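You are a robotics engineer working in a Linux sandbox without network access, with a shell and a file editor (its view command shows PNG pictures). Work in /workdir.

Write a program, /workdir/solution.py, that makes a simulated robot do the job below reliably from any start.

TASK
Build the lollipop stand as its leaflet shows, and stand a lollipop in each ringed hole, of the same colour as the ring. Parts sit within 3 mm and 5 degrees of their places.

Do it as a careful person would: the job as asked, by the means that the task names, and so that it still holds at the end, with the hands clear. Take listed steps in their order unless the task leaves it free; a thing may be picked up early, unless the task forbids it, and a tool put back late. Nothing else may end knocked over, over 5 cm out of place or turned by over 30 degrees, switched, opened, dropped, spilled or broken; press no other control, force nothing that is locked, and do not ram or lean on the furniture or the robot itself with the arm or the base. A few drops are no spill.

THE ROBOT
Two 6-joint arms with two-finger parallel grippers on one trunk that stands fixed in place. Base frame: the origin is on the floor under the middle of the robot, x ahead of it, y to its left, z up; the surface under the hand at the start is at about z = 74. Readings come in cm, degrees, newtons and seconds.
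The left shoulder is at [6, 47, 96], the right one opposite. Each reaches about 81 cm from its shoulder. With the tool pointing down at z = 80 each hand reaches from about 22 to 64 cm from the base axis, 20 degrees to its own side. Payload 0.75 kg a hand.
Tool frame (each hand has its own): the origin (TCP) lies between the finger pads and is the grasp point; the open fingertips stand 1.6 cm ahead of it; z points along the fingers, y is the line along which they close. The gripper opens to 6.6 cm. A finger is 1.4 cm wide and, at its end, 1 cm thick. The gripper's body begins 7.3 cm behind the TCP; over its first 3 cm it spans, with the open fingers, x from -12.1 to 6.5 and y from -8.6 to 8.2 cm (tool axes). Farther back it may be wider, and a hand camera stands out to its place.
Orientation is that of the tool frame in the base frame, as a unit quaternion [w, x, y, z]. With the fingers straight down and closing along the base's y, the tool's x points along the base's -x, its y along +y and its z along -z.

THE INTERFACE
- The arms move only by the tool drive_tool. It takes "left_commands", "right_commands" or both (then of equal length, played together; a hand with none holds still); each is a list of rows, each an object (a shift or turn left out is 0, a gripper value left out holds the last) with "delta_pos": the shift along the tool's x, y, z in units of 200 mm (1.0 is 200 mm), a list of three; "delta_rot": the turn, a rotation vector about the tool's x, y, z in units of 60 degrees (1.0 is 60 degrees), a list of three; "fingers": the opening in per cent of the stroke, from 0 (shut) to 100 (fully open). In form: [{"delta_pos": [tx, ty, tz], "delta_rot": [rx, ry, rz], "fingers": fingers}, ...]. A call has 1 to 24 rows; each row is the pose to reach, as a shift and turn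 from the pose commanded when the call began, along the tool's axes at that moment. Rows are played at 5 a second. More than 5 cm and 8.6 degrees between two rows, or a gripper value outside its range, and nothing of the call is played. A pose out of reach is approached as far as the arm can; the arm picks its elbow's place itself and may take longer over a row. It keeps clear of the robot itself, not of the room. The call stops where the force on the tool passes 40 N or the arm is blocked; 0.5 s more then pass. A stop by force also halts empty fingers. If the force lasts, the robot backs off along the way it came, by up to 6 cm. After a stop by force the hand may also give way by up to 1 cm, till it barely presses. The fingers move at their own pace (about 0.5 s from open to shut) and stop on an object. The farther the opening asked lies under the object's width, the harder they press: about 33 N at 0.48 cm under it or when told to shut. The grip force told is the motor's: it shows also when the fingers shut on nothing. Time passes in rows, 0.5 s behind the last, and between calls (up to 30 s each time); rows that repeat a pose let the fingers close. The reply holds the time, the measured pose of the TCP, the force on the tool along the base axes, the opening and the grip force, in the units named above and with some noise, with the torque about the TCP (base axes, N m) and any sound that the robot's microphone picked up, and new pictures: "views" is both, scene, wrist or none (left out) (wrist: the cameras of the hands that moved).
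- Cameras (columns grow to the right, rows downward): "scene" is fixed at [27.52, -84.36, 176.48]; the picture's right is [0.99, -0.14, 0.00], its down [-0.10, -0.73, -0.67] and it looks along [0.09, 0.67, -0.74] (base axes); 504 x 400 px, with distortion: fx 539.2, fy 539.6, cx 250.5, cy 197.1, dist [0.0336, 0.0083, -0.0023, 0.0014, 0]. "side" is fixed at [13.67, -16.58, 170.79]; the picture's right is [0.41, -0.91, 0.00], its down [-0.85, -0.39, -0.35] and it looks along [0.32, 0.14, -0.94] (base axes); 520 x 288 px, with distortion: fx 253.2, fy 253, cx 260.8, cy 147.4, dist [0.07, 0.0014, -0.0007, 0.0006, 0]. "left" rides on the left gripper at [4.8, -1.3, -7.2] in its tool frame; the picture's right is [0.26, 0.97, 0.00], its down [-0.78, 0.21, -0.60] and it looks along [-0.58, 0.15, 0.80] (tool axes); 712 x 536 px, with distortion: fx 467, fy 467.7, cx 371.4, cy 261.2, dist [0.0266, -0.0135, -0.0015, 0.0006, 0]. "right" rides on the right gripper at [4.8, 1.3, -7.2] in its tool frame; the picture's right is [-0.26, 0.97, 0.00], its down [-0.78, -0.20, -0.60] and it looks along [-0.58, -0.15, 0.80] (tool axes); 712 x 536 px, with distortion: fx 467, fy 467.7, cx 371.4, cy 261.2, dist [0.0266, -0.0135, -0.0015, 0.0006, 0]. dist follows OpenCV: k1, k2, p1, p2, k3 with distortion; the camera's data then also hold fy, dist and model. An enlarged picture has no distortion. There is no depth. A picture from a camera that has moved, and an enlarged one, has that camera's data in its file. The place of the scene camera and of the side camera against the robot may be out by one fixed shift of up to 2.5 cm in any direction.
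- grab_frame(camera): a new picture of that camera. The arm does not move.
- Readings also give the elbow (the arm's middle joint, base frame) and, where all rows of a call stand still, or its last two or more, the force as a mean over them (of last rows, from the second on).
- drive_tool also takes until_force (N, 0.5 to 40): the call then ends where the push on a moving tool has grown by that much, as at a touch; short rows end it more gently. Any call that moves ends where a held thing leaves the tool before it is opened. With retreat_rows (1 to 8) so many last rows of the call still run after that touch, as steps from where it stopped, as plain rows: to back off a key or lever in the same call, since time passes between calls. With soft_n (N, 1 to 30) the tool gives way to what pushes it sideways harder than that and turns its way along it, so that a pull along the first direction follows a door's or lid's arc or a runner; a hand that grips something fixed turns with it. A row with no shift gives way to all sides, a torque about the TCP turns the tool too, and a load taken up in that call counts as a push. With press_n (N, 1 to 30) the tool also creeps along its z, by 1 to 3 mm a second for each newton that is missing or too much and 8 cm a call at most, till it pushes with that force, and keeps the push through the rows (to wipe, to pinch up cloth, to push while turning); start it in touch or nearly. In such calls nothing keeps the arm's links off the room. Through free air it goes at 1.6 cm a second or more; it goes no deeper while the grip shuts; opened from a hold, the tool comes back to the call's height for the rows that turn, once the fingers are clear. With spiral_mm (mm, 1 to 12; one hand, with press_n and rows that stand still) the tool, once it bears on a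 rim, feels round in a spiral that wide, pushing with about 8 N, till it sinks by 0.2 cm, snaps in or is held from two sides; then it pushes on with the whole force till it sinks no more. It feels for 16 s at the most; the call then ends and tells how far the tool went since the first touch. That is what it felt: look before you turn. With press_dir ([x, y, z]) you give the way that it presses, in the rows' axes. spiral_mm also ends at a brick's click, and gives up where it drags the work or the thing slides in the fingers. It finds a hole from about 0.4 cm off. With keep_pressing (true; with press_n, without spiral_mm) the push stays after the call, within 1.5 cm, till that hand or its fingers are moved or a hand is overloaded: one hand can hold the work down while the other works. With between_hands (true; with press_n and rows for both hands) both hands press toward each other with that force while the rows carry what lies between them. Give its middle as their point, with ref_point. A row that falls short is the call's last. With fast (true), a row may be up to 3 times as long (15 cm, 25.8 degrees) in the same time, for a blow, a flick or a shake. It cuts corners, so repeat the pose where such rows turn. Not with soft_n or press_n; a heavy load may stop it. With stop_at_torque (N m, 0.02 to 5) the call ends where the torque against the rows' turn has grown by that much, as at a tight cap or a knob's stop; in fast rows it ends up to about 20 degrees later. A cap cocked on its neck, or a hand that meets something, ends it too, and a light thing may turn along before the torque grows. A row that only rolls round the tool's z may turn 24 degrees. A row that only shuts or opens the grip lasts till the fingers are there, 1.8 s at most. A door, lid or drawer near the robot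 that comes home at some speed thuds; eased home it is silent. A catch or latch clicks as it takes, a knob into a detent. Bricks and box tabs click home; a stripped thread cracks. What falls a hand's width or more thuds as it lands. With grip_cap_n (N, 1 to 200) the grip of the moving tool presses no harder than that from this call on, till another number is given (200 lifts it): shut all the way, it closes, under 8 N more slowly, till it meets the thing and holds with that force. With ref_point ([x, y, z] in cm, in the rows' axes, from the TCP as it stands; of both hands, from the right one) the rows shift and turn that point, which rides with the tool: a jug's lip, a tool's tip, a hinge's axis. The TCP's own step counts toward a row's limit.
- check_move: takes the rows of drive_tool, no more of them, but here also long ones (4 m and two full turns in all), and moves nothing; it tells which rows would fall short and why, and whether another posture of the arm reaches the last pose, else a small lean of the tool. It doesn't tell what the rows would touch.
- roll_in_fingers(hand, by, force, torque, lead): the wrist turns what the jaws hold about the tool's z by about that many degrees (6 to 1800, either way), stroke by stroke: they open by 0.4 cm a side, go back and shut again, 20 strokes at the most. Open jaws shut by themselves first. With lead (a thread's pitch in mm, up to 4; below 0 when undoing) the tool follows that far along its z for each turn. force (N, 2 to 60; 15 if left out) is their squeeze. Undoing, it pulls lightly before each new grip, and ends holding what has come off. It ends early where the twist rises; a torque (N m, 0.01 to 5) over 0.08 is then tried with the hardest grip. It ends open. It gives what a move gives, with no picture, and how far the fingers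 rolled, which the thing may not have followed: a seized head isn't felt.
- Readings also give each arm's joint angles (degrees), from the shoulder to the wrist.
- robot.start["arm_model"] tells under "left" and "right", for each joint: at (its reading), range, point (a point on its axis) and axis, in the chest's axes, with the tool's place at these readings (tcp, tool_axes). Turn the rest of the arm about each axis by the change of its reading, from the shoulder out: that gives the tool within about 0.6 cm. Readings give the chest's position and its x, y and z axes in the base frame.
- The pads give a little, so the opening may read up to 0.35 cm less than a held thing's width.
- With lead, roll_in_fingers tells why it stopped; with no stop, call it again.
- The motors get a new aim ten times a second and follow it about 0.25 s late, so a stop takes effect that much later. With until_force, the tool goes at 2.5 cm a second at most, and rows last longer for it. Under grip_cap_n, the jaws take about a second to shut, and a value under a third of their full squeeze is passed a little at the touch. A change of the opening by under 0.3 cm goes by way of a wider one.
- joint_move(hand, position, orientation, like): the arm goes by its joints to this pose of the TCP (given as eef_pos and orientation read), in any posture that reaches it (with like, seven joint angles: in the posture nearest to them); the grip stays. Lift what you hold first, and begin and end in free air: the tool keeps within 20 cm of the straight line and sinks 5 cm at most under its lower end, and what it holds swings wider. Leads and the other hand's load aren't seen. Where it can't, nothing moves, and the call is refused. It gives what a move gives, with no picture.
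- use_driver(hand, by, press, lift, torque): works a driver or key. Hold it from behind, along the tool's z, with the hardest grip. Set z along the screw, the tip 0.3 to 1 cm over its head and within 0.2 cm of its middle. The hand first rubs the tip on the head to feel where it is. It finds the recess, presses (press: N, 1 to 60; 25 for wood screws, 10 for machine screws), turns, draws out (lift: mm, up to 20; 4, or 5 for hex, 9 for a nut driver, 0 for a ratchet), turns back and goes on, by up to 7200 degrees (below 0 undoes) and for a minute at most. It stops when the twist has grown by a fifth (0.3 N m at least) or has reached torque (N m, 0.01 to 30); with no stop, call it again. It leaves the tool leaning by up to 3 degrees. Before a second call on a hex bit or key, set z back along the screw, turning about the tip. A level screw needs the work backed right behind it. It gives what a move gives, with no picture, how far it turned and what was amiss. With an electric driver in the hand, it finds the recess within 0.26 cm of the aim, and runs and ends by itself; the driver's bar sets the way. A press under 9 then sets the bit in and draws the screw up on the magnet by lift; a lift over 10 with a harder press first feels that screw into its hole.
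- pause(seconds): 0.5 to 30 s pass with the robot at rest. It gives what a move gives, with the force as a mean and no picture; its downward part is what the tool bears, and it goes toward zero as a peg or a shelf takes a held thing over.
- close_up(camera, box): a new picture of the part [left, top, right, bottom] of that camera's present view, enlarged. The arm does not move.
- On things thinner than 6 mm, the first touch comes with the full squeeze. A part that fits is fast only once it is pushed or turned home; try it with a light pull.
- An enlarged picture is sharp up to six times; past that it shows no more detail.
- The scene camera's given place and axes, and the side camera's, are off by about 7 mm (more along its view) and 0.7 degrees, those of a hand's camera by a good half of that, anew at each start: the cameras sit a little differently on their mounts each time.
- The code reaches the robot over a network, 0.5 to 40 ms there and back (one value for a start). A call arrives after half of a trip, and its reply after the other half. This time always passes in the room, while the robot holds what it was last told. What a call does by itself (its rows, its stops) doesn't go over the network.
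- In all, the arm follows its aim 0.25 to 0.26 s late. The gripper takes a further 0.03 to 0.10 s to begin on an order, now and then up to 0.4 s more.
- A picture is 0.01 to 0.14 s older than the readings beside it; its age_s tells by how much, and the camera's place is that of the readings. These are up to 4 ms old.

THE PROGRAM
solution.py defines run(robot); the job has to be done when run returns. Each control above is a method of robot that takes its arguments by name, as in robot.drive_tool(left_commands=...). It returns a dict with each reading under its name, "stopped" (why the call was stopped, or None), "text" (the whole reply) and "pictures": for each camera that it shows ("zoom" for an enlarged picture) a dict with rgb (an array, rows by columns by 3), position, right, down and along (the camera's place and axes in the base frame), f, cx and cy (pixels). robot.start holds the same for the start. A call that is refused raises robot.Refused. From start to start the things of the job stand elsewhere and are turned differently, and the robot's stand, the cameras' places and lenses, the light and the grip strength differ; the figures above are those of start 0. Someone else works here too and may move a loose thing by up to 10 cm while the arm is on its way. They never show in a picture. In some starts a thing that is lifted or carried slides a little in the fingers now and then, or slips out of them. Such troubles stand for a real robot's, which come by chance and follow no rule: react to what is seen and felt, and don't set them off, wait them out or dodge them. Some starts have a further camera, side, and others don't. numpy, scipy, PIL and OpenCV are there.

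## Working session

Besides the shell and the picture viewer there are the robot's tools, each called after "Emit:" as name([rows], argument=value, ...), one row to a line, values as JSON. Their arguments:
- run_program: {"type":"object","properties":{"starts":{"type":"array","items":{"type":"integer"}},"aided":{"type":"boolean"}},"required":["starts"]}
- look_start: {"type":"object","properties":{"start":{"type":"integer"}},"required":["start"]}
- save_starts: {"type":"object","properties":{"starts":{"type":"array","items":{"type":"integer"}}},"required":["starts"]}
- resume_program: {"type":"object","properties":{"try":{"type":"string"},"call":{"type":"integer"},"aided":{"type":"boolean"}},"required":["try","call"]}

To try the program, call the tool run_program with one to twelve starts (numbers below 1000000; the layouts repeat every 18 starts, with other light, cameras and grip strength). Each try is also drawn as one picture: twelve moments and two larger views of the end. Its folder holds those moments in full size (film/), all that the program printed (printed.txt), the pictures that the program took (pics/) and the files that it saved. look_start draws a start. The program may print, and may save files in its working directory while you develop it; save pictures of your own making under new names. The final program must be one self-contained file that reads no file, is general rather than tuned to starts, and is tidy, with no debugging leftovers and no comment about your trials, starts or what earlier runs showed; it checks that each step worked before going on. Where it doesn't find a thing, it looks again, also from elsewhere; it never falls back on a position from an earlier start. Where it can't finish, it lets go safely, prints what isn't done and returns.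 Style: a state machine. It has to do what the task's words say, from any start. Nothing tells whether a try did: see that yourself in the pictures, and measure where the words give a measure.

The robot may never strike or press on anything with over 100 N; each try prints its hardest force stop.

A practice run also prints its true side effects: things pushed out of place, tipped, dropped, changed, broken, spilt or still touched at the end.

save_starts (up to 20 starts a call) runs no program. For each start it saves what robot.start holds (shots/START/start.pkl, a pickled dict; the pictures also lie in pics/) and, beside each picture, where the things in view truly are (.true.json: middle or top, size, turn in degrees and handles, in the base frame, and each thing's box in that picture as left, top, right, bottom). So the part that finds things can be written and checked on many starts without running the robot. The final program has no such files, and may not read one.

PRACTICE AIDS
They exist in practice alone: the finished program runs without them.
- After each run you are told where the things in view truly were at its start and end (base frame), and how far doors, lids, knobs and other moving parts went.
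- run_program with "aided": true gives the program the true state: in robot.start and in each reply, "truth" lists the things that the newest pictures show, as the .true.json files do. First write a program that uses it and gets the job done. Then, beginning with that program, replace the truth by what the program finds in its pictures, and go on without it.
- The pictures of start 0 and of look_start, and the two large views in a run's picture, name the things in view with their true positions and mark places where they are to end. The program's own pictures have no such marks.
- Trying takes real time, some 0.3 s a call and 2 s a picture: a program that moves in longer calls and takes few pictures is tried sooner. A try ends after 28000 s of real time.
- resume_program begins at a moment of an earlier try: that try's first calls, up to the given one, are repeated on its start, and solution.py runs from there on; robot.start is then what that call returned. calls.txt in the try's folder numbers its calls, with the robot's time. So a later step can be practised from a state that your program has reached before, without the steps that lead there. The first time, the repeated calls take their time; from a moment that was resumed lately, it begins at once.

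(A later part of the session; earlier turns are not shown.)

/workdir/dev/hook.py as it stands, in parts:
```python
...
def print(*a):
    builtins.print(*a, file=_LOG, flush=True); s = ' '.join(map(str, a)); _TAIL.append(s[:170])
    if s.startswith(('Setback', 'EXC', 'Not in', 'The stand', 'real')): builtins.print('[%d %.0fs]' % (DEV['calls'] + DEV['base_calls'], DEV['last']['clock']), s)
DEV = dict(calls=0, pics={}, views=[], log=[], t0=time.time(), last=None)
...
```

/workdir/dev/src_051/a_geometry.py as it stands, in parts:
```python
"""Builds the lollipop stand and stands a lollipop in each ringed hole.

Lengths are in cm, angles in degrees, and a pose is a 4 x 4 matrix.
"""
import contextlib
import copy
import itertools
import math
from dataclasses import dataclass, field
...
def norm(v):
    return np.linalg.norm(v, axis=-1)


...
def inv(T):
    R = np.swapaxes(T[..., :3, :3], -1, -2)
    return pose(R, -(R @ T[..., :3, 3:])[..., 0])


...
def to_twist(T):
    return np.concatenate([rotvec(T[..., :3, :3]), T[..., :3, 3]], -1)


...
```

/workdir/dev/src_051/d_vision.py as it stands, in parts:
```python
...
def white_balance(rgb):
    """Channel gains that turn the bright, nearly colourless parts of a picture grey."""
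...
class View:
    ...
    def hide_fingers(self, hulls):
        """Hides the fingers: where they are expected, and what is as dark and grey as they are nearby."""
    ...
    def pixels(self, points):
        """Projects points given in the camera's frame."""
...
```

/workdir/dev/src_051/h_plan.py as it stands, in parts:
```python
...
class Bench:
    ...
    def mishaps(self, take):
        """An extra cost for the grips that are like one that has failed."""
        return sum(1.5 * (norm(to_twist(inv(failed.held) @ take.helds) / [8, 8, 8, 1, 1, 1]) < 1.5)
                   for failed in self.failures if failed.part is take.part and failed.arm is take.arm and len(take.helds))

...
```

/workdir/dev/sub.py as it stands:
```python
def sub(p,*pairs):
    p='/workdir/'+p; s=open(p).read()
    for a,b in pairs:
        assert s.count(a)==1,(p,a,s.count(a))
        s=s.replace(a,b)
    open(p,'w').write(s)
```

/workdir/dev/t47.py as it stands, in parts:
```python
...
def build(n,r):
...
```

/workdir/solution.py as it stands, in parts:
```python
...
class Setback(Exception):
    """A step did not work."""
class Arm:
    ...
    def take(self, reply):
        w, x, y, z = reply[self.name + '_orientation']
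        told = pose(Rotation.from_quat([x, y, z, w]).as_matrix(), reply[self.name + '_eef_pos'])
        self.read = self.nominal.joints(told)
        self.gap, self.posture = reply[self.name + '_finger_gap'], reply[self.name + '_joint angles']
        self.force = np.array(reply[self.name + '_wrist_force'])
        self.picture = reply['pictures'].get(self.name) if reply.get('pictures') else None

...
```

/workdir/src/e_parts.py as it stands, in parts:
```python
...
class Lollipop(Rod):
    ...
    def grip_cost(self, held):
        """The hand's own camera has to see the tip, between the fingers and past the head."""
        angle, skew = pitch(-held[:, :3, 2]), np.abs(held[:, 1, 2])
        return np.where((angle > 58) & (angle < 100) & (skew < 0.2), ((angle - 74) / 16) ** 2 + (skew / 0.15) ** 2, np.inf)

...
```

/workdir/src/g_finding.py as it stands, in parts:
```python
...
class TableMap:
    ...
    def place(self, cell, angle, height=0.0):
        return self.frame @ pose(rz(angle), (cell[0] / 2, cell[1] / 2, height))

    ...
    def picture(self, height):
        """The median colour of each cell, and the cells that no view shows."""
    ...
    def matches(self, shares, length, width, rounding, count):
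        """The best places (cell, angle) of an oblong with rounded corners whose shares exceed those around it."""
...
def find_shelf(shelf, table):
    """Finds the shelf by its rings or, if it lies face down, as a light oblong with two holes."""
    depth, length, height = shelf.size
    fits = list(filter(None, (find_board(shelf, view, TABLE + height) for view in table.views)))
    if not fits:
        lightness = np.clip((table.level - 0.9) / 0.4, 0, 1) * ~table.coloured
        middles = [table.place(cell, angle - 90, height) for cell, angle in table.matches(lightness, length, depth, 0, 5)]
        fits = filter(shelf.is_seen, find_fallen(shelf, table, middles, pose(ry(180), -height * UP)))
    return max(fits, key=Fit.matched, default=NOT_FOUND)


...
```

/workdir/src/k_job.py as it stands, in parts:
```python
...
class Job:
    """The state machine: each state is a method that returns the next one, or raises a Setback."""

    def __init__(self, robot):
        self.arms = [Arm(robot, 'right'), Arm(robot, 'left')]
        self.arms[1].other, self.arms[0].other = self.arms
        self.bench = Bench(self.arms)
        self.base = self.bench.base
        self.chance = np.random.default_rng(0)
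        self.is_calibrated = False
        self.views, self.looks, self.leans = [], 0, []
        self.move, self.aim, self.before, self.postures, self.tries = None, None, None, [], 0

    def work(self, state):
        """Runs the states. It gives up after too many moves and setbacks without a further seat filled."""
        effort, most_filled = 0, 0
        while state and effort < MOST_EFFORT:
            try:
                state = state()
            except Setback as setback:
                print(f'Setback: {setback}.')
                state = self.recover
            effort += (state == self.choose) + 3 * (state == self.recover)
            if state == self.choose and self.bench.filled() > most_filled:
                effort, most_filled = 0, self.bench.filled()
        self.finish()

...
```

```bash
cd /workdir; cat src/d_vision.py; cat dev/hook.py
```

```text
# ---------------------------------------------------------------- pictures

# hue, hue tolerance, and least and most saturation of each colour
TINTS = {
    'red': (-2, 15, 0.36, 2), 'orange': (25, 13, 0.44, 2), 'yellow': (49, 14, 0.36, 2),
    'green': (120, 40, 0.18, 2), 'blue': (210, 24, 0.28, 2), 'purple': (263, 26, 0.24, 2),
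    'pink': (-28, 18, 0.16, 2), 'brown': (18, 14, 0.22, 0.48), 'wood': (28, 16, 0.22, 0.62),
    'print': (22, 32, 0.40, 2),
}


def hue_saturation(rgb):
    a = rgb[..., 0] - (rgb[..., 1] + rgb[..., 2]) / 2
    b = (rgb[..., 1] - rgb[..., 2]) * 0.866
    return np.degrees(np.arctan2(b, a)), np.hypot(a, b) / (rgb.max(-1) + 12)


def likeness(hue, saturation, colour):
    """How much pixels look like a colour, from 0 to 1."""
    middle, tolerance, least, most = TINTS[colour]
    by_hue = np.clip(2.5 - 2 * np.abs(wrap(hue - middle)) / tolerance, 0, 1)
    return by_hue * np.clip(0.5 + np.minimum(1.5 * (saturation / least - 1), 8 * (most - saturation)), 0, 1)


def white_balance(rgb):
    """Channel gains that turn the bright, nearly colourless parts of a picture grey."""
    pixels = np.asarray(rgb, np.float32)[::4, ::4].reshape(-1, 3)
    level = pixels.mean(1)
    pixels = pixels[(level > 0.6 * np.percentile(level, 90)) & (pixels.max(1) < 250)]
    gains = np.ones(3, np.float32)
    for limit in (0.3, 0.15, 0.1):
        grey = pixels[hue_saturation(pixels * gains)[1] < limit]
        if len(grey) > 50:
            gains = np.median(grey.mean(1, keepdims=True) / (grey + 1), axis=0).astype(np.float32)
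    return gains / gains.mean()


def told_pose(picture):
    axes = np.column_stack([picture['right'], picture['down'], picture['along']])
    return pose(Rotation.from_matrix(axes).as_matrix(), picture['position'])


def finger_corners(side, gap):
    """Corners of one finger's hull in the tool frame."""
    sections = ((1.6, 0.5, 0.15, 0.3), (-3.6, 2.5, 0.5, 2.5), (-4.8, 3.0, 0.5, 2.5))
    return np.array([(sx * half, side * (gap / 2 + y), z)
                     for z, half, *ys in sections for y in ys for sx in (-1, 1)])


class View:
    """A picture with its lens and the camera's pose; a hand's view also knows where its fingers are."""

    def __init__(self, picture, at, gains=None, mount=None, gap=None):
        gains = white_balance(picture['rgb']) if gains is None else gains
        self.rgb = cv2.GaussianBlur(np.asarray(picture['rgb'], np.float32) * gains, (0, 0), 0.7)
        self.height, self.width = self.rgb.shape[:2]
        self.focal = np.array([picture['f'], picture.get('fy', picture['f'])])
        self.centre = np.array([picture['cx'], picture['cy']])
        self.dist = np.asarray(picture.get('dist', np.zeros(5)), float)
        self.at, self.mount, self.gap = at, mount, gap
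        self.arm = self.joints = self.tint = None
        self.clear = np.zeros((self.height, self.width), np.uint8)
        self.clear[3:-3, 3:-3] = 1
        if mount is not None:
            self.hide_fingers([apply(inv(mount), finger_corners(side, gap)) for side in (-1, 1)])

    def hide_fingers(self, hulls):
        """Hides the fingers: where they are expected, and what is as dark and grey as they are nearby."""
        def covered(shifts):
            mask = np.zeros_like(self.clear)
            for corners in hulls:
                pixels = self.pixels(corners[:, None] + shifts).reshape(-1, 2)
                cv2.fillConvexPoly(mask, cv2.convexHull(np.round(pixels).astype(np.int32)), 1)
            return mask > 0

        sure, near = covered(np.zeros(3)), covered(0.4 * np.r_[np.eye(3), -np.eye(3)])
        channels = cv2.split(self.rgb)
        most, least = np.max(channels, 0), np.min(channels, 0)
        alike = (most < 1.5 * np.median(most[sure]) + 8) & (least > 0.65 * most - 6)
        self.clear[cv2.dilate(np.uint8(sure | near & alike), np.ones((5, 5))) > 0] = 0

    def pixels(self, points):
        """Projects points given in the camera's frame."""
        xy = np.clip(points[..., :2] / np.maximum(points[..., 2:], 0.2), -6, 6)
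        x, y = xy[..., 0], xy[..., 1]
        k1, k2, p1, p2, k3 = self.dist
        r2 = np.minimum(x * x + y * y, 1.5)
        radial = 1 + r2 * (k1 + r2 * (k2 + r2 * k3))
        u = x * radial + 2 * p1 * x * y + p2 * (r2 + 2 * x * x)
        v = y * radial + 2 * p2 * x * y + p1 * (r2 + 2 * y * y)
        return np.stack([u, v], -1) * self.focal + self.centre

    def local(self, T):
        return inv(self.at) @ T

    def in_frame(self, frame):
        view = copy.copy(self)
        view.at = inv(frame) @ self.at
        return view

    def project(self, points):
        return self.pixels(apply(inv(self.at), points))

    def rays(self, pixels):
        K = np.array([[self.focal[0], 0, self.centre[0]], [0, self.focal[1], self.centre[1]], [0, 0, 1]])
        xy = cv2.undistortPoints(np.asarray(pixels, float).reshape(-1, 1, 2), K, self.dist).reshape(-1, 2)
        rays = np.column_stack([xy, np.ones(len(xy))]) @ self.at[:3, :3].T
        return (rays / np.linalg.norm(rays, axis=1, keepdims=True)).reshape(np.shape(pixels)[:-1] + (3,))

    def on_level(self, pixels, z):
        """Where the pixels' rays meet the level plane at height z."""
        rays, eye = self.rays(pixels), self.at[:3, 3]
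        return eye + rays * ((z - eye[2]) / np.minimum(rays[..., 2:], -0.02))

    def sample(self, pixels):
        """Colours at the pixels, and whether each is in plain view."""
        shape = pixels.shape[:-1]
        grid = pixels.reshape(shape[0], -1, 2).astype(np.float32)
        colours = cv2.remap(self.rgb, grid, None, cv2.INTER_LINEAR, borderMode=cv2.BORDER_REPLICATE)
        seen = cv2.remap(self.clear, grid, None, cv2.INTER_NEAREST)
        return colours.reshape(shape + (3,)), seen.reshape(shape) > 0

    def colours_at(self, points):
        """Colours of points in the room, and whether each is in plain view."""
        local = apply(inv(self.at), points)
        colours, seen = self.sample(self.pixels(local))
        return colours, seen & (local[..., 2] > 1)

    def shows(self, points, slant=90):
        return self.colours_at(points)[1] & (angle_between(self.at[:3, 3] - points, UP) < slant)

    def mask(self, colour):
        """The pixels of a colour, in a picture of half the size."""
        if self.tint is None:
            self.tint = hue_saturation(self.rgb[::2, ::2])
        return ((likeness(*self.tint, colour) > 0.5) & (self.clear[::2, ::2] > 0)).astype(np.uint8)


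# ---------------------------------------------------------------- fitting outlines to pictures

@dataclass
class Edge:
    """Points along a part of a thing's outline; the cue tells how its inner side looks."""
    name: str
    cue: str
    points: np.ndarray
    along: np.ndarray
    outward: np.ndarray

    def without(self, dropped):
        return Edge(self.name, self.cue, self.points[~dropped], self.along[~dropped], self.outward[~dropped])


def line_edge(name, cue, a, b, outward, count):
    a, b = np.asarray(a, float), np.asarray(b, float)
    points = a + (np.arange(count)[:, None] + 0.5) / count * (b - a)
    return Edge(name, cue, points, np.tile(unit(b - a), (count, 1)), np.tile(outward, (count, 1)))


def arc_edge(name, cue, centre, radius, count, axes=np.eye(3), span=(0, 360)):
    angles = np.radians(span[0] + (np.arange(count)[:, None] + 0.5) / count * (span[1] - span[0]))
    radial = np.cos(angles) * axes[:, 0] + np.sin(angles) * axes[:, 1]
    return Edge(name, cue, centre + radius * radial, np.cross(axes[:, 2], radial), radial)


def stands_out(inner, outer, cue):
    """How well two colours suit the two sides of an edge, up to 1. A 'plain' thing may be lighter or darker."""
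    if cue in TINTS:
        return likeness(*hue_saturation(inner), cue) - likeness(*hue_saturation(outer), cue)
    ratios = np.log((inner + 25) / (outer + 25))
    if cue == 'light':
        return np.minimum(4 * ratios.mean(-1), 1)
    plain = np.clip(3 - 10 * hue_saturation(inner)[1], 0, 1) * np.clip(inner.mean(-1) / 25 - 2, 0, 1)
    return plain * np.minimum(np.maximum(7 * ratios.max(-1), -4 * ratios.min(-1)), 1)


def seek_edge(view, T, edge, reach):
    """Looks for an edge across its projection: pixels found, their normals, and which were seen and found."""
    points = apply(T, edge.points)
    pixels = view.pixels(points)
    along = view.pixels(points + 0.01 * edge.along @ T[:3, :3].T) - pixels
    outward = view.pixels(points + 0.01 * edge.outward @ T[:3, :3].T) - pixels
    normals = along[:, ::-1] * [1, -1] / (np.linalg.norm(along, axis=1, keepdims=True) + 1e-9)
    normals *= np.where(np.sum(normals * outward, 1) < 0, -1, 1)[:, None]
    steps = np.arange(-round(2 * reach) - 6, round(2 * reach) + 7) / 2
    colours, clear = view.sample(pixels[:, None] + steps[:, None] * normals[:, None])
    offsets = steps[6:-6]
    drop = stands_out(colours[:, 3:-9], colours[:, 9:-3], edge.cue) * (clear[:, 3:-9] & clear[:, 9:-3])
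    best = np.argmax(drop * (1 - 0.4 * (offsets / reach) ** 2), 1)
    rows = np.arange(len(best))
    contrast = np.linalg.norm(colours[:, 2:] - colours[:, :-2], axis=2)
    near = best[:, None] + 5 + np.arange(-3, 4)
    peak = near[rows, np.argmax(contrast[rows[:, None], near], 1)]
    a, b, c = (contrast[rows, peak + k] for k in (-1, 0, 1))
    offset = steps[peak + 1] + 0.5 * np.clip(0.5 * (a - c) / np.minimum(a - 2 * b + c, -1e-6), -1, 1)
    seen = clear[:, len(steps) // 2] & (points[:, 2] > 1)
    return pixels + offset[:, None] * normals, normals, seen, seen & (drop[rows, best] > 0.22)


@dataclass
class Fit:
    """A fitted pose, its information matrix and, for each named edge, the points in all, seen and matched."""
    pose: np.ndarray
    information: np.ndarray
    counts: dict

    def total(self, names):
        rows = [row for name, row in self.counts.items() if not names or name in names]
        return np.sum(rows, axis=0) if rows else np.zeros(3)

    def seen(self, *names):
        return int(self.total(names)[1])

    def matched(self, *names):
        return int(self.total(names)[2])

    def share(self, *names):
        return self.matched(*names) / max(self.seen(*names), 1)


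NOT_FOUND = Fit(None, None, {})


def doubt(turn, move, about=np.eye(4)):
    """The covariance of a pose that may be out by `turn` and `move` in a frame that is given relative to it."""
    R, p = about[:3, :3], about[:3, 3]
    spreads = np.block([[R, np.zeros((3, 3))], [np.radians(np.cross(p, R.T).T), R]])
    spreads = spreads * np.r_[np.broadcast_to(turn, 3), np.broadcast_to(move, 3)]
    return spreads @ spreads.T


def fit_outline(outline, views, guess, covariance, reaches, slack=2.0, start=None):
    """Moves a thing from a guessed pose, as far as its covariance allows, onto its edges in the views.

    outline(eye) lists its edges as seen from a point; reaches are the search widths in pixels, round by round.
    """
    prior = np.linalg.inv(covariance)
    T, information, counts = guess if start is None else start, prior, {}
    for reach in reaches:
        finds = []
        for view in views:
            local = view.local(T)
            edges = [edge for edge in outline(inv(local)[:3, 3]) if len(edge.points)]
            if edges:
                names = np.concatenate([[edge.name] * len(edge.points) for edge in edges])
                points = np.concatenate([edge.points for edge in edges])
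                sought = map(np.concatenate, zip(*(seek_edge(view, local, edge, reach) for edge in edges)))
                finds.append((view, names, points, *sought))
        scale = max(0.5 * slack, reach / 4)
        for _ in range(4):
            information, tallies = prior.copy(), []
            pull = -prior @ to_twist(inv(guess) @ T)
            for view, names, points, pixels, normals, seen, found in finds:
                local = view.local(T)
                P = apply(local, points)
                miss = np.sum((view.pixels(P) - pixels) * normals, 1)
                n = normals * view.focal / P[:, 2:]
                n = np.column_stack([n, -np.sum(n * P[:, :2], 1) / P[:, 2]]) @ local[:3, :3]
                J = np.column_stack([np.radians(np.cross(points, n)), n])
                weights = found * 0.25 / (scale ** 2 + miss ** 2)
                information += J.T @ (J * weights[:, None])
                pull -= J.T @ (weights * miss)
                tallies.append((names, np.column_stack([np.ones(len(miss)), seen, found & (np.abs(miss) < slack)])))
            T = T @ from_twist(np.linalg.solve(information, pull))
        counts = {}
        for names, tally in tallies:
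            for name in set(names):
                counts[name] = counts.get(name, 0) + tally[names == name].sum(0)
    return Fit(T, information, counts)


# ================================================================ development hook
import pickle, time, traceback, os, sys
np.set_printoptions(precision=2, suppress=True, linewidth=220)
import builtins
_LOG = open('log.txt', 'w'); _TAIL = []
def print(*a):
    builtins.print(*a, file=_LOG, flush=True); s = ' '.join(map(str, a)); _TAIL.append(s[:170])
    if s.startswith(('Setback', 'EXC', 'Not in', 'The stand', 'real')): builtins.print('[%d %.0fs]' % (DEV['calls'] + DEV['base_calls'], DEV['last']['clock']), s)
DEV = dict(calls=0, pics={}, views=[], log=[], t0=time.time(), last=None)
class Tap:
    def __init__(self, robot):
        self._robot = robot; self.Refused = robot.Refused; self.start = robot.start
        self._note(self.start)
    def _note(self, r):
        if 'clock' in r: DEV['last'] = r
        if r.get('truth'): DEV['truth'] = r['truth']
        for c, p in (r.get('pictures') or {}).items():
            p['id'] = (c, DEV['pics'].get(c, 0)); DEV['pics'][c] = p['id'][1] + 1
    def __getattr__(self, name):
        f = getattr(self._robot, name)
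        def call(**kw):
            r = f(**kw); DEV['calls'] += 1; self._note(r)
            DEV['log'].append((DEV['calls'], name, kw, {k: v for k, v in r.items() if k not in ('pictures', 'text')}))
            for k in r:
                if 'reach' in k or k == 'heard' or 'short' in k: print('  !!', DEV['calls'] + DEV['base_calls'], k, r[k])
            return r
        return call
_view_init = View.__init__
def _init(self, picture, at, gains=None, mount=None, gap=None):
    _view_init(self, picture, at, gains, mount, gap)
    self.id, self.gains, self.call = picture.get('id'), gains, DEV['calls']
    DEV['views'].append(self)
    for v in DEV['views'][:-4]:
        if not getattr(v, 'kept', 0) and sys.getrefcount(v) < 5: v.rgb = v.clear = v.tint = None
View.__init__ = _init
def _dump():
    pickle.dump([dict(id=v.id, at=v.at, gains=v.gains, mount=v.mount, gap=v.gap, arm=v.arm, joints=v.joints, call=v.call) for v in DEV['views']], open('views.pkl', 'wb'))
    pickle.dump(DEV['log'], open('log.pkl', 'wb'))
_run = run
def run(robot):
    try:
        (dev_run if 'dev_run' in globals() else _run)(Tap(robot))
    except Exception:
        print('EXCEPTION', ''.join(traceback.format_exc().splitlines(True)[-5:]))
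    finally:
        _dump(); builtins.print('filled', sum(s.part is not None for s in DEV['job'].bench.seats)); print('real %.0f s, cpu %.0f s' % (time.time() - DEV['t0'], time.process_time()))

import io, base64, zlib
class _P(pickle.Pickler):
    def persistent_id(self, o):
        if isinstance(o, Tap): return ('robot',)
        if isinstance(o, View): return ('none',)
        if isinstance(o, dict) and o and all(isinstance(v, tuple) and len(v) == 2 and getattr(v[1], 'ndim', 0) == 3 for v in o.values()): return ('none',)
        if o is NOT_FOUND: return ('class', 'NOT_FOUND')
        if isinstance(o, type) and globals().get(o.__name__) is o: return ('class', o.__name__)
        if o is NO_MOVE: return ('class', 'NO_MOVE')
        if isinstance(o, dict) and 'rgb' in o: return ('none',)
class _U(pickle.Unpickler):
    def persistent_load(self, p):
        return self.robot if p[0] == 'robot' else globals()[p[1]] if p[0] == 'class' else None
def _thaw(data, robot):
    u = _U(io.BytesIO(zlib.decompress(data))); u.robot = robot
    return u.load()
def _freeze(job, name):
    f = io.BytesIO(); _P(f).dump((job, name)); return zlib.compress(f.getvalue())
DEV['states'] = []; DEV['fits'] = []; DEV['base_calls'] = 0
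def _wrap_state(name):
    f = getattr(Job, name)
    def state(self):
        DEV['job'] = self
        m = self.move; k = DEV['calls'] + DEV['base_calls']
        DEV['states'].append((k, name, _freeze(self, name)))
        print('[%d %.0fs] %s' % (k, DEV['last']['clock'], name), (m.part.name, m.arm.name, round(float(m.cost), 1), 'seat' if m.seat else m.goal[:2, 3], m.action + str(round(m.sweep, 1)) if m.action != 'grasp' else 'h%d' % m.part.holds.index(m.hold)) if name == 'approach' else '')
        if DEV.get('halt') or DEV.get('stop') and DEV['stop'](self, name): DEV['halt'] = 1; return None
        out = f(self)
        if name == 'find_parts': print('   ', '; '.join('%s %s' % (p.name.split()[0], 'MISSING' if p.pose is None else p.pose[:3, 3].round(1)) for p in self.bench.parts if self.bench.is_loose(p)))
        return out
    state.__name__ = name
    setattr(Job, name, state)
for _n in 'find_base calibrate_arms survey find_parts choose approach nudge straighten set_upright grasp carry hand_over lay_down line_up insert release check recover regain inspect finish'.split():
    if hasattr(Job, _n): _wrap_state(_n)
def _logged(f):
    def g(outline, views, guess, *a, **k):
        DEV['depth'] = DEV.get('depth', 0) + 1
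        try: F = f(outline, views, guess, *a, **k)
        finally: DEV['depth'] -= 1
        if not DEV['depth'] and DEV['states'] and DEV['states'][-1][1] not in ('find_base', 'calibrate_arms', 'find_parts', 'survey'):
            o = getattr(outline, '__self__', None)
            if o is None: o = dict(zip(outline.__code__.co_freevars, (c.cell_contents for c in outline.__closure__))).get('part')
            DEV['fits'].append(dict(call=DEV['calls'] + DEV['base_calls'], state=DEV['states'][-1][1], kind=type(o).__name__, name=getattr(o, 'name', '?'), views=[(v.id, v.at) for v in views], guess=guess, pose=F.pose, counts=F.counts))
            d = to_twist(inv(guess) @ F.pose)
            if DEV.get('loud', 1): print('     fit%d' % (len(DEV['fits']) - 1), getattr(o, 'name', '?'), 'turn', d[:3].round(1), 'move', F.pose[:3, 3] - guess[:3, 3], ' '.join('%s %d/%d' % (n, c[2], c[1]) for n, c in sorted(F.counts.items()) if c[1]))
        return F
    return g
fit_outline = _logged(fit_outline)
for _c in (Part, Lollipop):
    _c.refit = (lambda f: lambda self, *a: _logged(lambda o, *b: f(self, *b))(self.outline, *a))(_c.refit)
Bench.sight = (lambda f: lambda self, seat, part, at, views: _logged(lambda o, *b: f(self, seat, part, at, views))(part.outline, views, at))(Bench.sight)
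dev_print = print
def dev_note(job, what):
    m = job.move; a = m.arm; r = DEV['last']; d = to_twist(inv(m.goal) @ a.tool @ job.aim)
    print('    ', what, 'off', job.offsets().ravel(), 'turn', (m.goal[:3, :3] @ d[:3]).round(1), 'F', r[a.name + '_wrist_force'], 'dq', a.command - a.read, 'gap', a.gap)
_play = Arm.play
def _play_logged(self, path, *a, **k):
    try: return _play(self, path, *a, **k)
    finally: DEV['log'][-1][3]['cmd'] = (self.name, self.command, self.read)
Arm.play = _play_logged
_dump0 = _dump
def _dump():
    _dump0(); pickle.dump(DEV['states'], open('states.pkl', 'wb')); pickle.dump(DEV['fits'], open('fits.pkl', 'wb'))
def dev_print(*a):
    if a[0].strip() != '?': print(*a)
```

```bash
cd /workdir; grep -n "dev_print\|dev_note\|DEV\[" src/*.py | cut -c1-110; cat > dev/build.sh <<'E'
#!/bin/sh
# usage: build.sh [final | extra files]
cd /workdir
if [ "$1" = final ]; then cat src/*.py | grep -v '^ *dev_\(print\|note\)(' > solution.py; else cat src/*.py dev/hook.py "$@" > solution.py; fi
python3 -m py_compile solution.py
E
dev/build.sh final; awk 'length>120 {print FILENAME": "FNR": "length}' solution.py; grep -n "dev_\|DEV" solution.py; python3 -m pyflakes solution.py 2>&1 | head; python3 - <<'E'
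import ast,re,collections
s=open('/workdir/solution.py').read(); t=ast.parse(s)
names=collections.Counter(re.findall(r'[A-Za-z_]\w*',s))
for n in ast.walk(t):
    if isinstance(n,(ast.FunctionDef,ast.ClassDef)) and names[n.name]<2: print('unused',n.name)
    if isinstance(n,ast.Name) and isinstance(n.ctx,ast.Store) and names[n.id]<2: print('unused var',n.id)
    if isinstance(n,ast.Attribute) and isinstance(n.ctx,ast.Store) and names[n.attr]<2: print('unused attr',n.attr)
for f in ast.walk(t):
    if isinstance(f,ast.FunctionDef):
        st={n.id for n in ast.walk(f) if isinstance(n,ast.Name) and isinstance(n.ctx,ast.Store)}|{a.arg for a in f.args.args}
        ld={n.id for n in ast.walk(f) if isinstance(n,ast.Name) and isinstance(n.ctx,ast.Load)}
        u=st-ld-{'_','self'}
        if u: print(f.name,'unused',u)
E
grep -n "View(" src/*.py; wc solution.py
```

```text
src/g_finding.py:266:            dev_print('      ?', lollipop.colour, head, direction, '%.2f %.2f' % (fit.sha
src/h_plan.py:166:        dev_print('     home?', seat.name, offsets.ravel(), tilt)
src/k_job.py:171:            dev_print(arm.name, misfits, arm.errors, self.base.pose[:3, 3], heading(self.base
src/k_job.py:236:        dev_print('     miss', arm.tool[:3, 3] - tool[:3, 3], 'F', DEV['last'][arm.name + '_w
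src/k_job.py:239:            dev_print('     dip', arm.tool[:3, 3] - tool[:3, 3], 'F', DEV['last'][arm.name + 
src/k_job.py:247:        dev_print('     swept', inv(tool)[:3] @ arm.tool[:, 3], 'F', DEV['last'][arm.name + '
src/k_job.py:262:            dev_print('     miss', (inv(tool @ shift(y=share * move.sweep)) @ arm.tool)[:3, 3
src/k_job.py:274:        dev_print('     gap', arm.gap)
src/k_job.py:375:            dev_note(self, 'hover')
src/k_job.py:397:            dev_print('     tip at', from_hole(arm.tool), 'beside', beside, 'pitch %.1f' % pi
src/k_job.py:462:        dev_note(self, 'entry')
src/k_job.py:464:        dev_note(self, 'half')
src/k_job.py:468:            dev_note(self, f'push {down}')
src/k_job.py:557:        dev_print('     lean', self.leans)
solution.py: 817: 123
solution.py: 1387: 122
solution.py: 1714: 122
python3.13: No module named pyflakes
unused run
outline unused {'eye'}
skew unused {'hold'}
src/f_arm.py:35:        self.lens = View(self.picture, np.eye(4), self.gains, self.camera, FULL_GAP)
src/f_arm.py:59:        view = View(self.picture, self.tool @ self.camera, self.gains, self.camera, self.gap)
  2469  14928 122925 solution.py
```

```bash
cd /workdir/dev; PYTHONPATH=. python3 - <<'E'
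from sub import sub
sub('src/a_geometry.py',('''"""Builds the lollipop stand and stands a lollipop in each ringed hole.

Lengths are in cm, angles in degrees, and a pose is a 4 x 4 matrix.
"""''','''"""Builds the lollipop stand and stands a lollipop in each ringed hole.

The hand cameras first view the stand's base from many postures, which calibrates the arms, and then map the
table. Posts, shelf, sign and lollipops go in one by one in the leaflet's order. Each is looked at before it is
taken, measured in the hand, lined up with its seat by sight and checked once it is let go.

Lengths are in cm, angles in degrees, and a pose is a 4 x 4 matrix.
"""'''))
sub('src/d_vision.py',('''    """A picture with its lens and the camera's pose; a hand's view also knows where its fingers are."""

    def __init__(self, picture, at, gains=None, mount=None, gap=None):
        gains = white_balance(picture['rgb']) if gains is None else gains
''','''    """A hand camera's picture with its lens, the camera's pose, and the pixels that the fingers leave clear."""

    def __init__(self, picture, at, gains, mount, gap):
'''),
('''        self.at, self.mount, self.gap = at, mount, gap
        self.arm = self.joints = self.tint = None
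''','''        self.at, self.arm, self.joints, self.tint = at, None, None, None
'''),
('''        if mount is not None:
            self.hide_fingers(''','''        self.hide_fingers('''),
('''        grid = pixels.reshape(shape[0], -1, 2).astype(np.float32)
        colours = cv2.remap(self.rgb, grid, None, cv2.INTER_LINEAR, borderMode=cv2.BORDER_REPLICATE)
        seen = cv2.remap(self.clear, grid, None, cv2.INTER_NEAREST)''','''        places = pixels.reshape(shape[0], -1, 2).astype(np.float32)
        colours = cv2.remap(self.rgb, places, None, cv2.INTER_LINEAR, borderMode=cv2.BORDER_REPLICATE)
        seen = cv2.remap(self.clear, places, None, cv2.INTER_NEAREST)'''))
sub('dev/hook.py',("self.id, self.gains, self.call = picture.get('id'), gains, DEV['calls']","self.id, self.gains, self.call, self.mount, self.gap = picture.get('id'), gains, DEV['calls'], mount, gap"))
sub('src/e_parts.py',('''        return np.where((angle > 58) & (angle < 100) & (skew < 0.2), ((angle - 74) / 16) ** 2 + (skew / 0.15) ** 2, np.inf)''','''        is_tip_shown = (angle > 58) & (angle < 100) & (skew < 0.2)
        return np.where(is_tip_shown, ((angle - 74) / 16) ** 2 + (skew / 0.15) ** 2, np.inf)'''))
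sub('src/g_finding.py',('''        middles = [table.place(cell, angle - 90, height) for cell, angle in table.matches(lightness, length, depth, 0, 5)]''','''        places = table.matches(lightness, length, depth, 0, 5)
        middles = [table.place(cell, angle - 90, height) for cell, angle in places]'''))
sub('src/h_plan.py',('''        return sum(1.5 * (norm(to_twist(inv(failed.held) @ take.helds) / [8, 8, 8, 1, 1, 1]) < 1.5)
                   for failed in self.failures if failed.part is take.part and failed.arm is take.arm and len(take.helds))''','''        failed = [move.held for move in self.failures if move.part is take.part and move.arm is take.arm]
        return sum(1.5 * (norm(to_twist(inv(held) @ take.helds) / [8, 8, 8, 1, 1, 1]) < 1.5)
                   for held in failed if len(take.helds))'''))
sub('src/k_job.py',('''    """The state machine: each state is a method that returns the next one, or raises a Setback."""''','''    """The state machine: each state is a method that returns the next one, or raises a Setback.

    at first     find_base -> calibrate_arms -> find_parts (-> survey -> find_parts) -> choose
    into a seat  choose -> approach -> grasp -> carry -> line_up -> insert -> release -> check -> choose
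    on the way   carry -> lay_down -> release -> choose;  carry -> hand_over -> carry;  approach -> nudge -> choose
    at the end   choose -> inspect (-> approach -> straighten -> choose)
    set back     recover -> regain -> carry, while the part is still held;  else recover -> survey
    """'''),
('''            except Setback as setback:
                print(f'Setback: {setback}.')''','''            except (Setback, ValueError) as setback:
                print(f'Setback: {setback}.')'''))
E
cd ..; grep -n "\.mount\|\.gap" src/d_vision.py src/g_finding.py; grep -n "\.mount\b" dev/devlib.py dev/t60.py dev/t27.py; dev/build.sh final;  awk 'length>120 {print FILENAME": "FNR": "length}' solution.py; dev/build.sh dev/stop2.py
```

```text
(no output)
```

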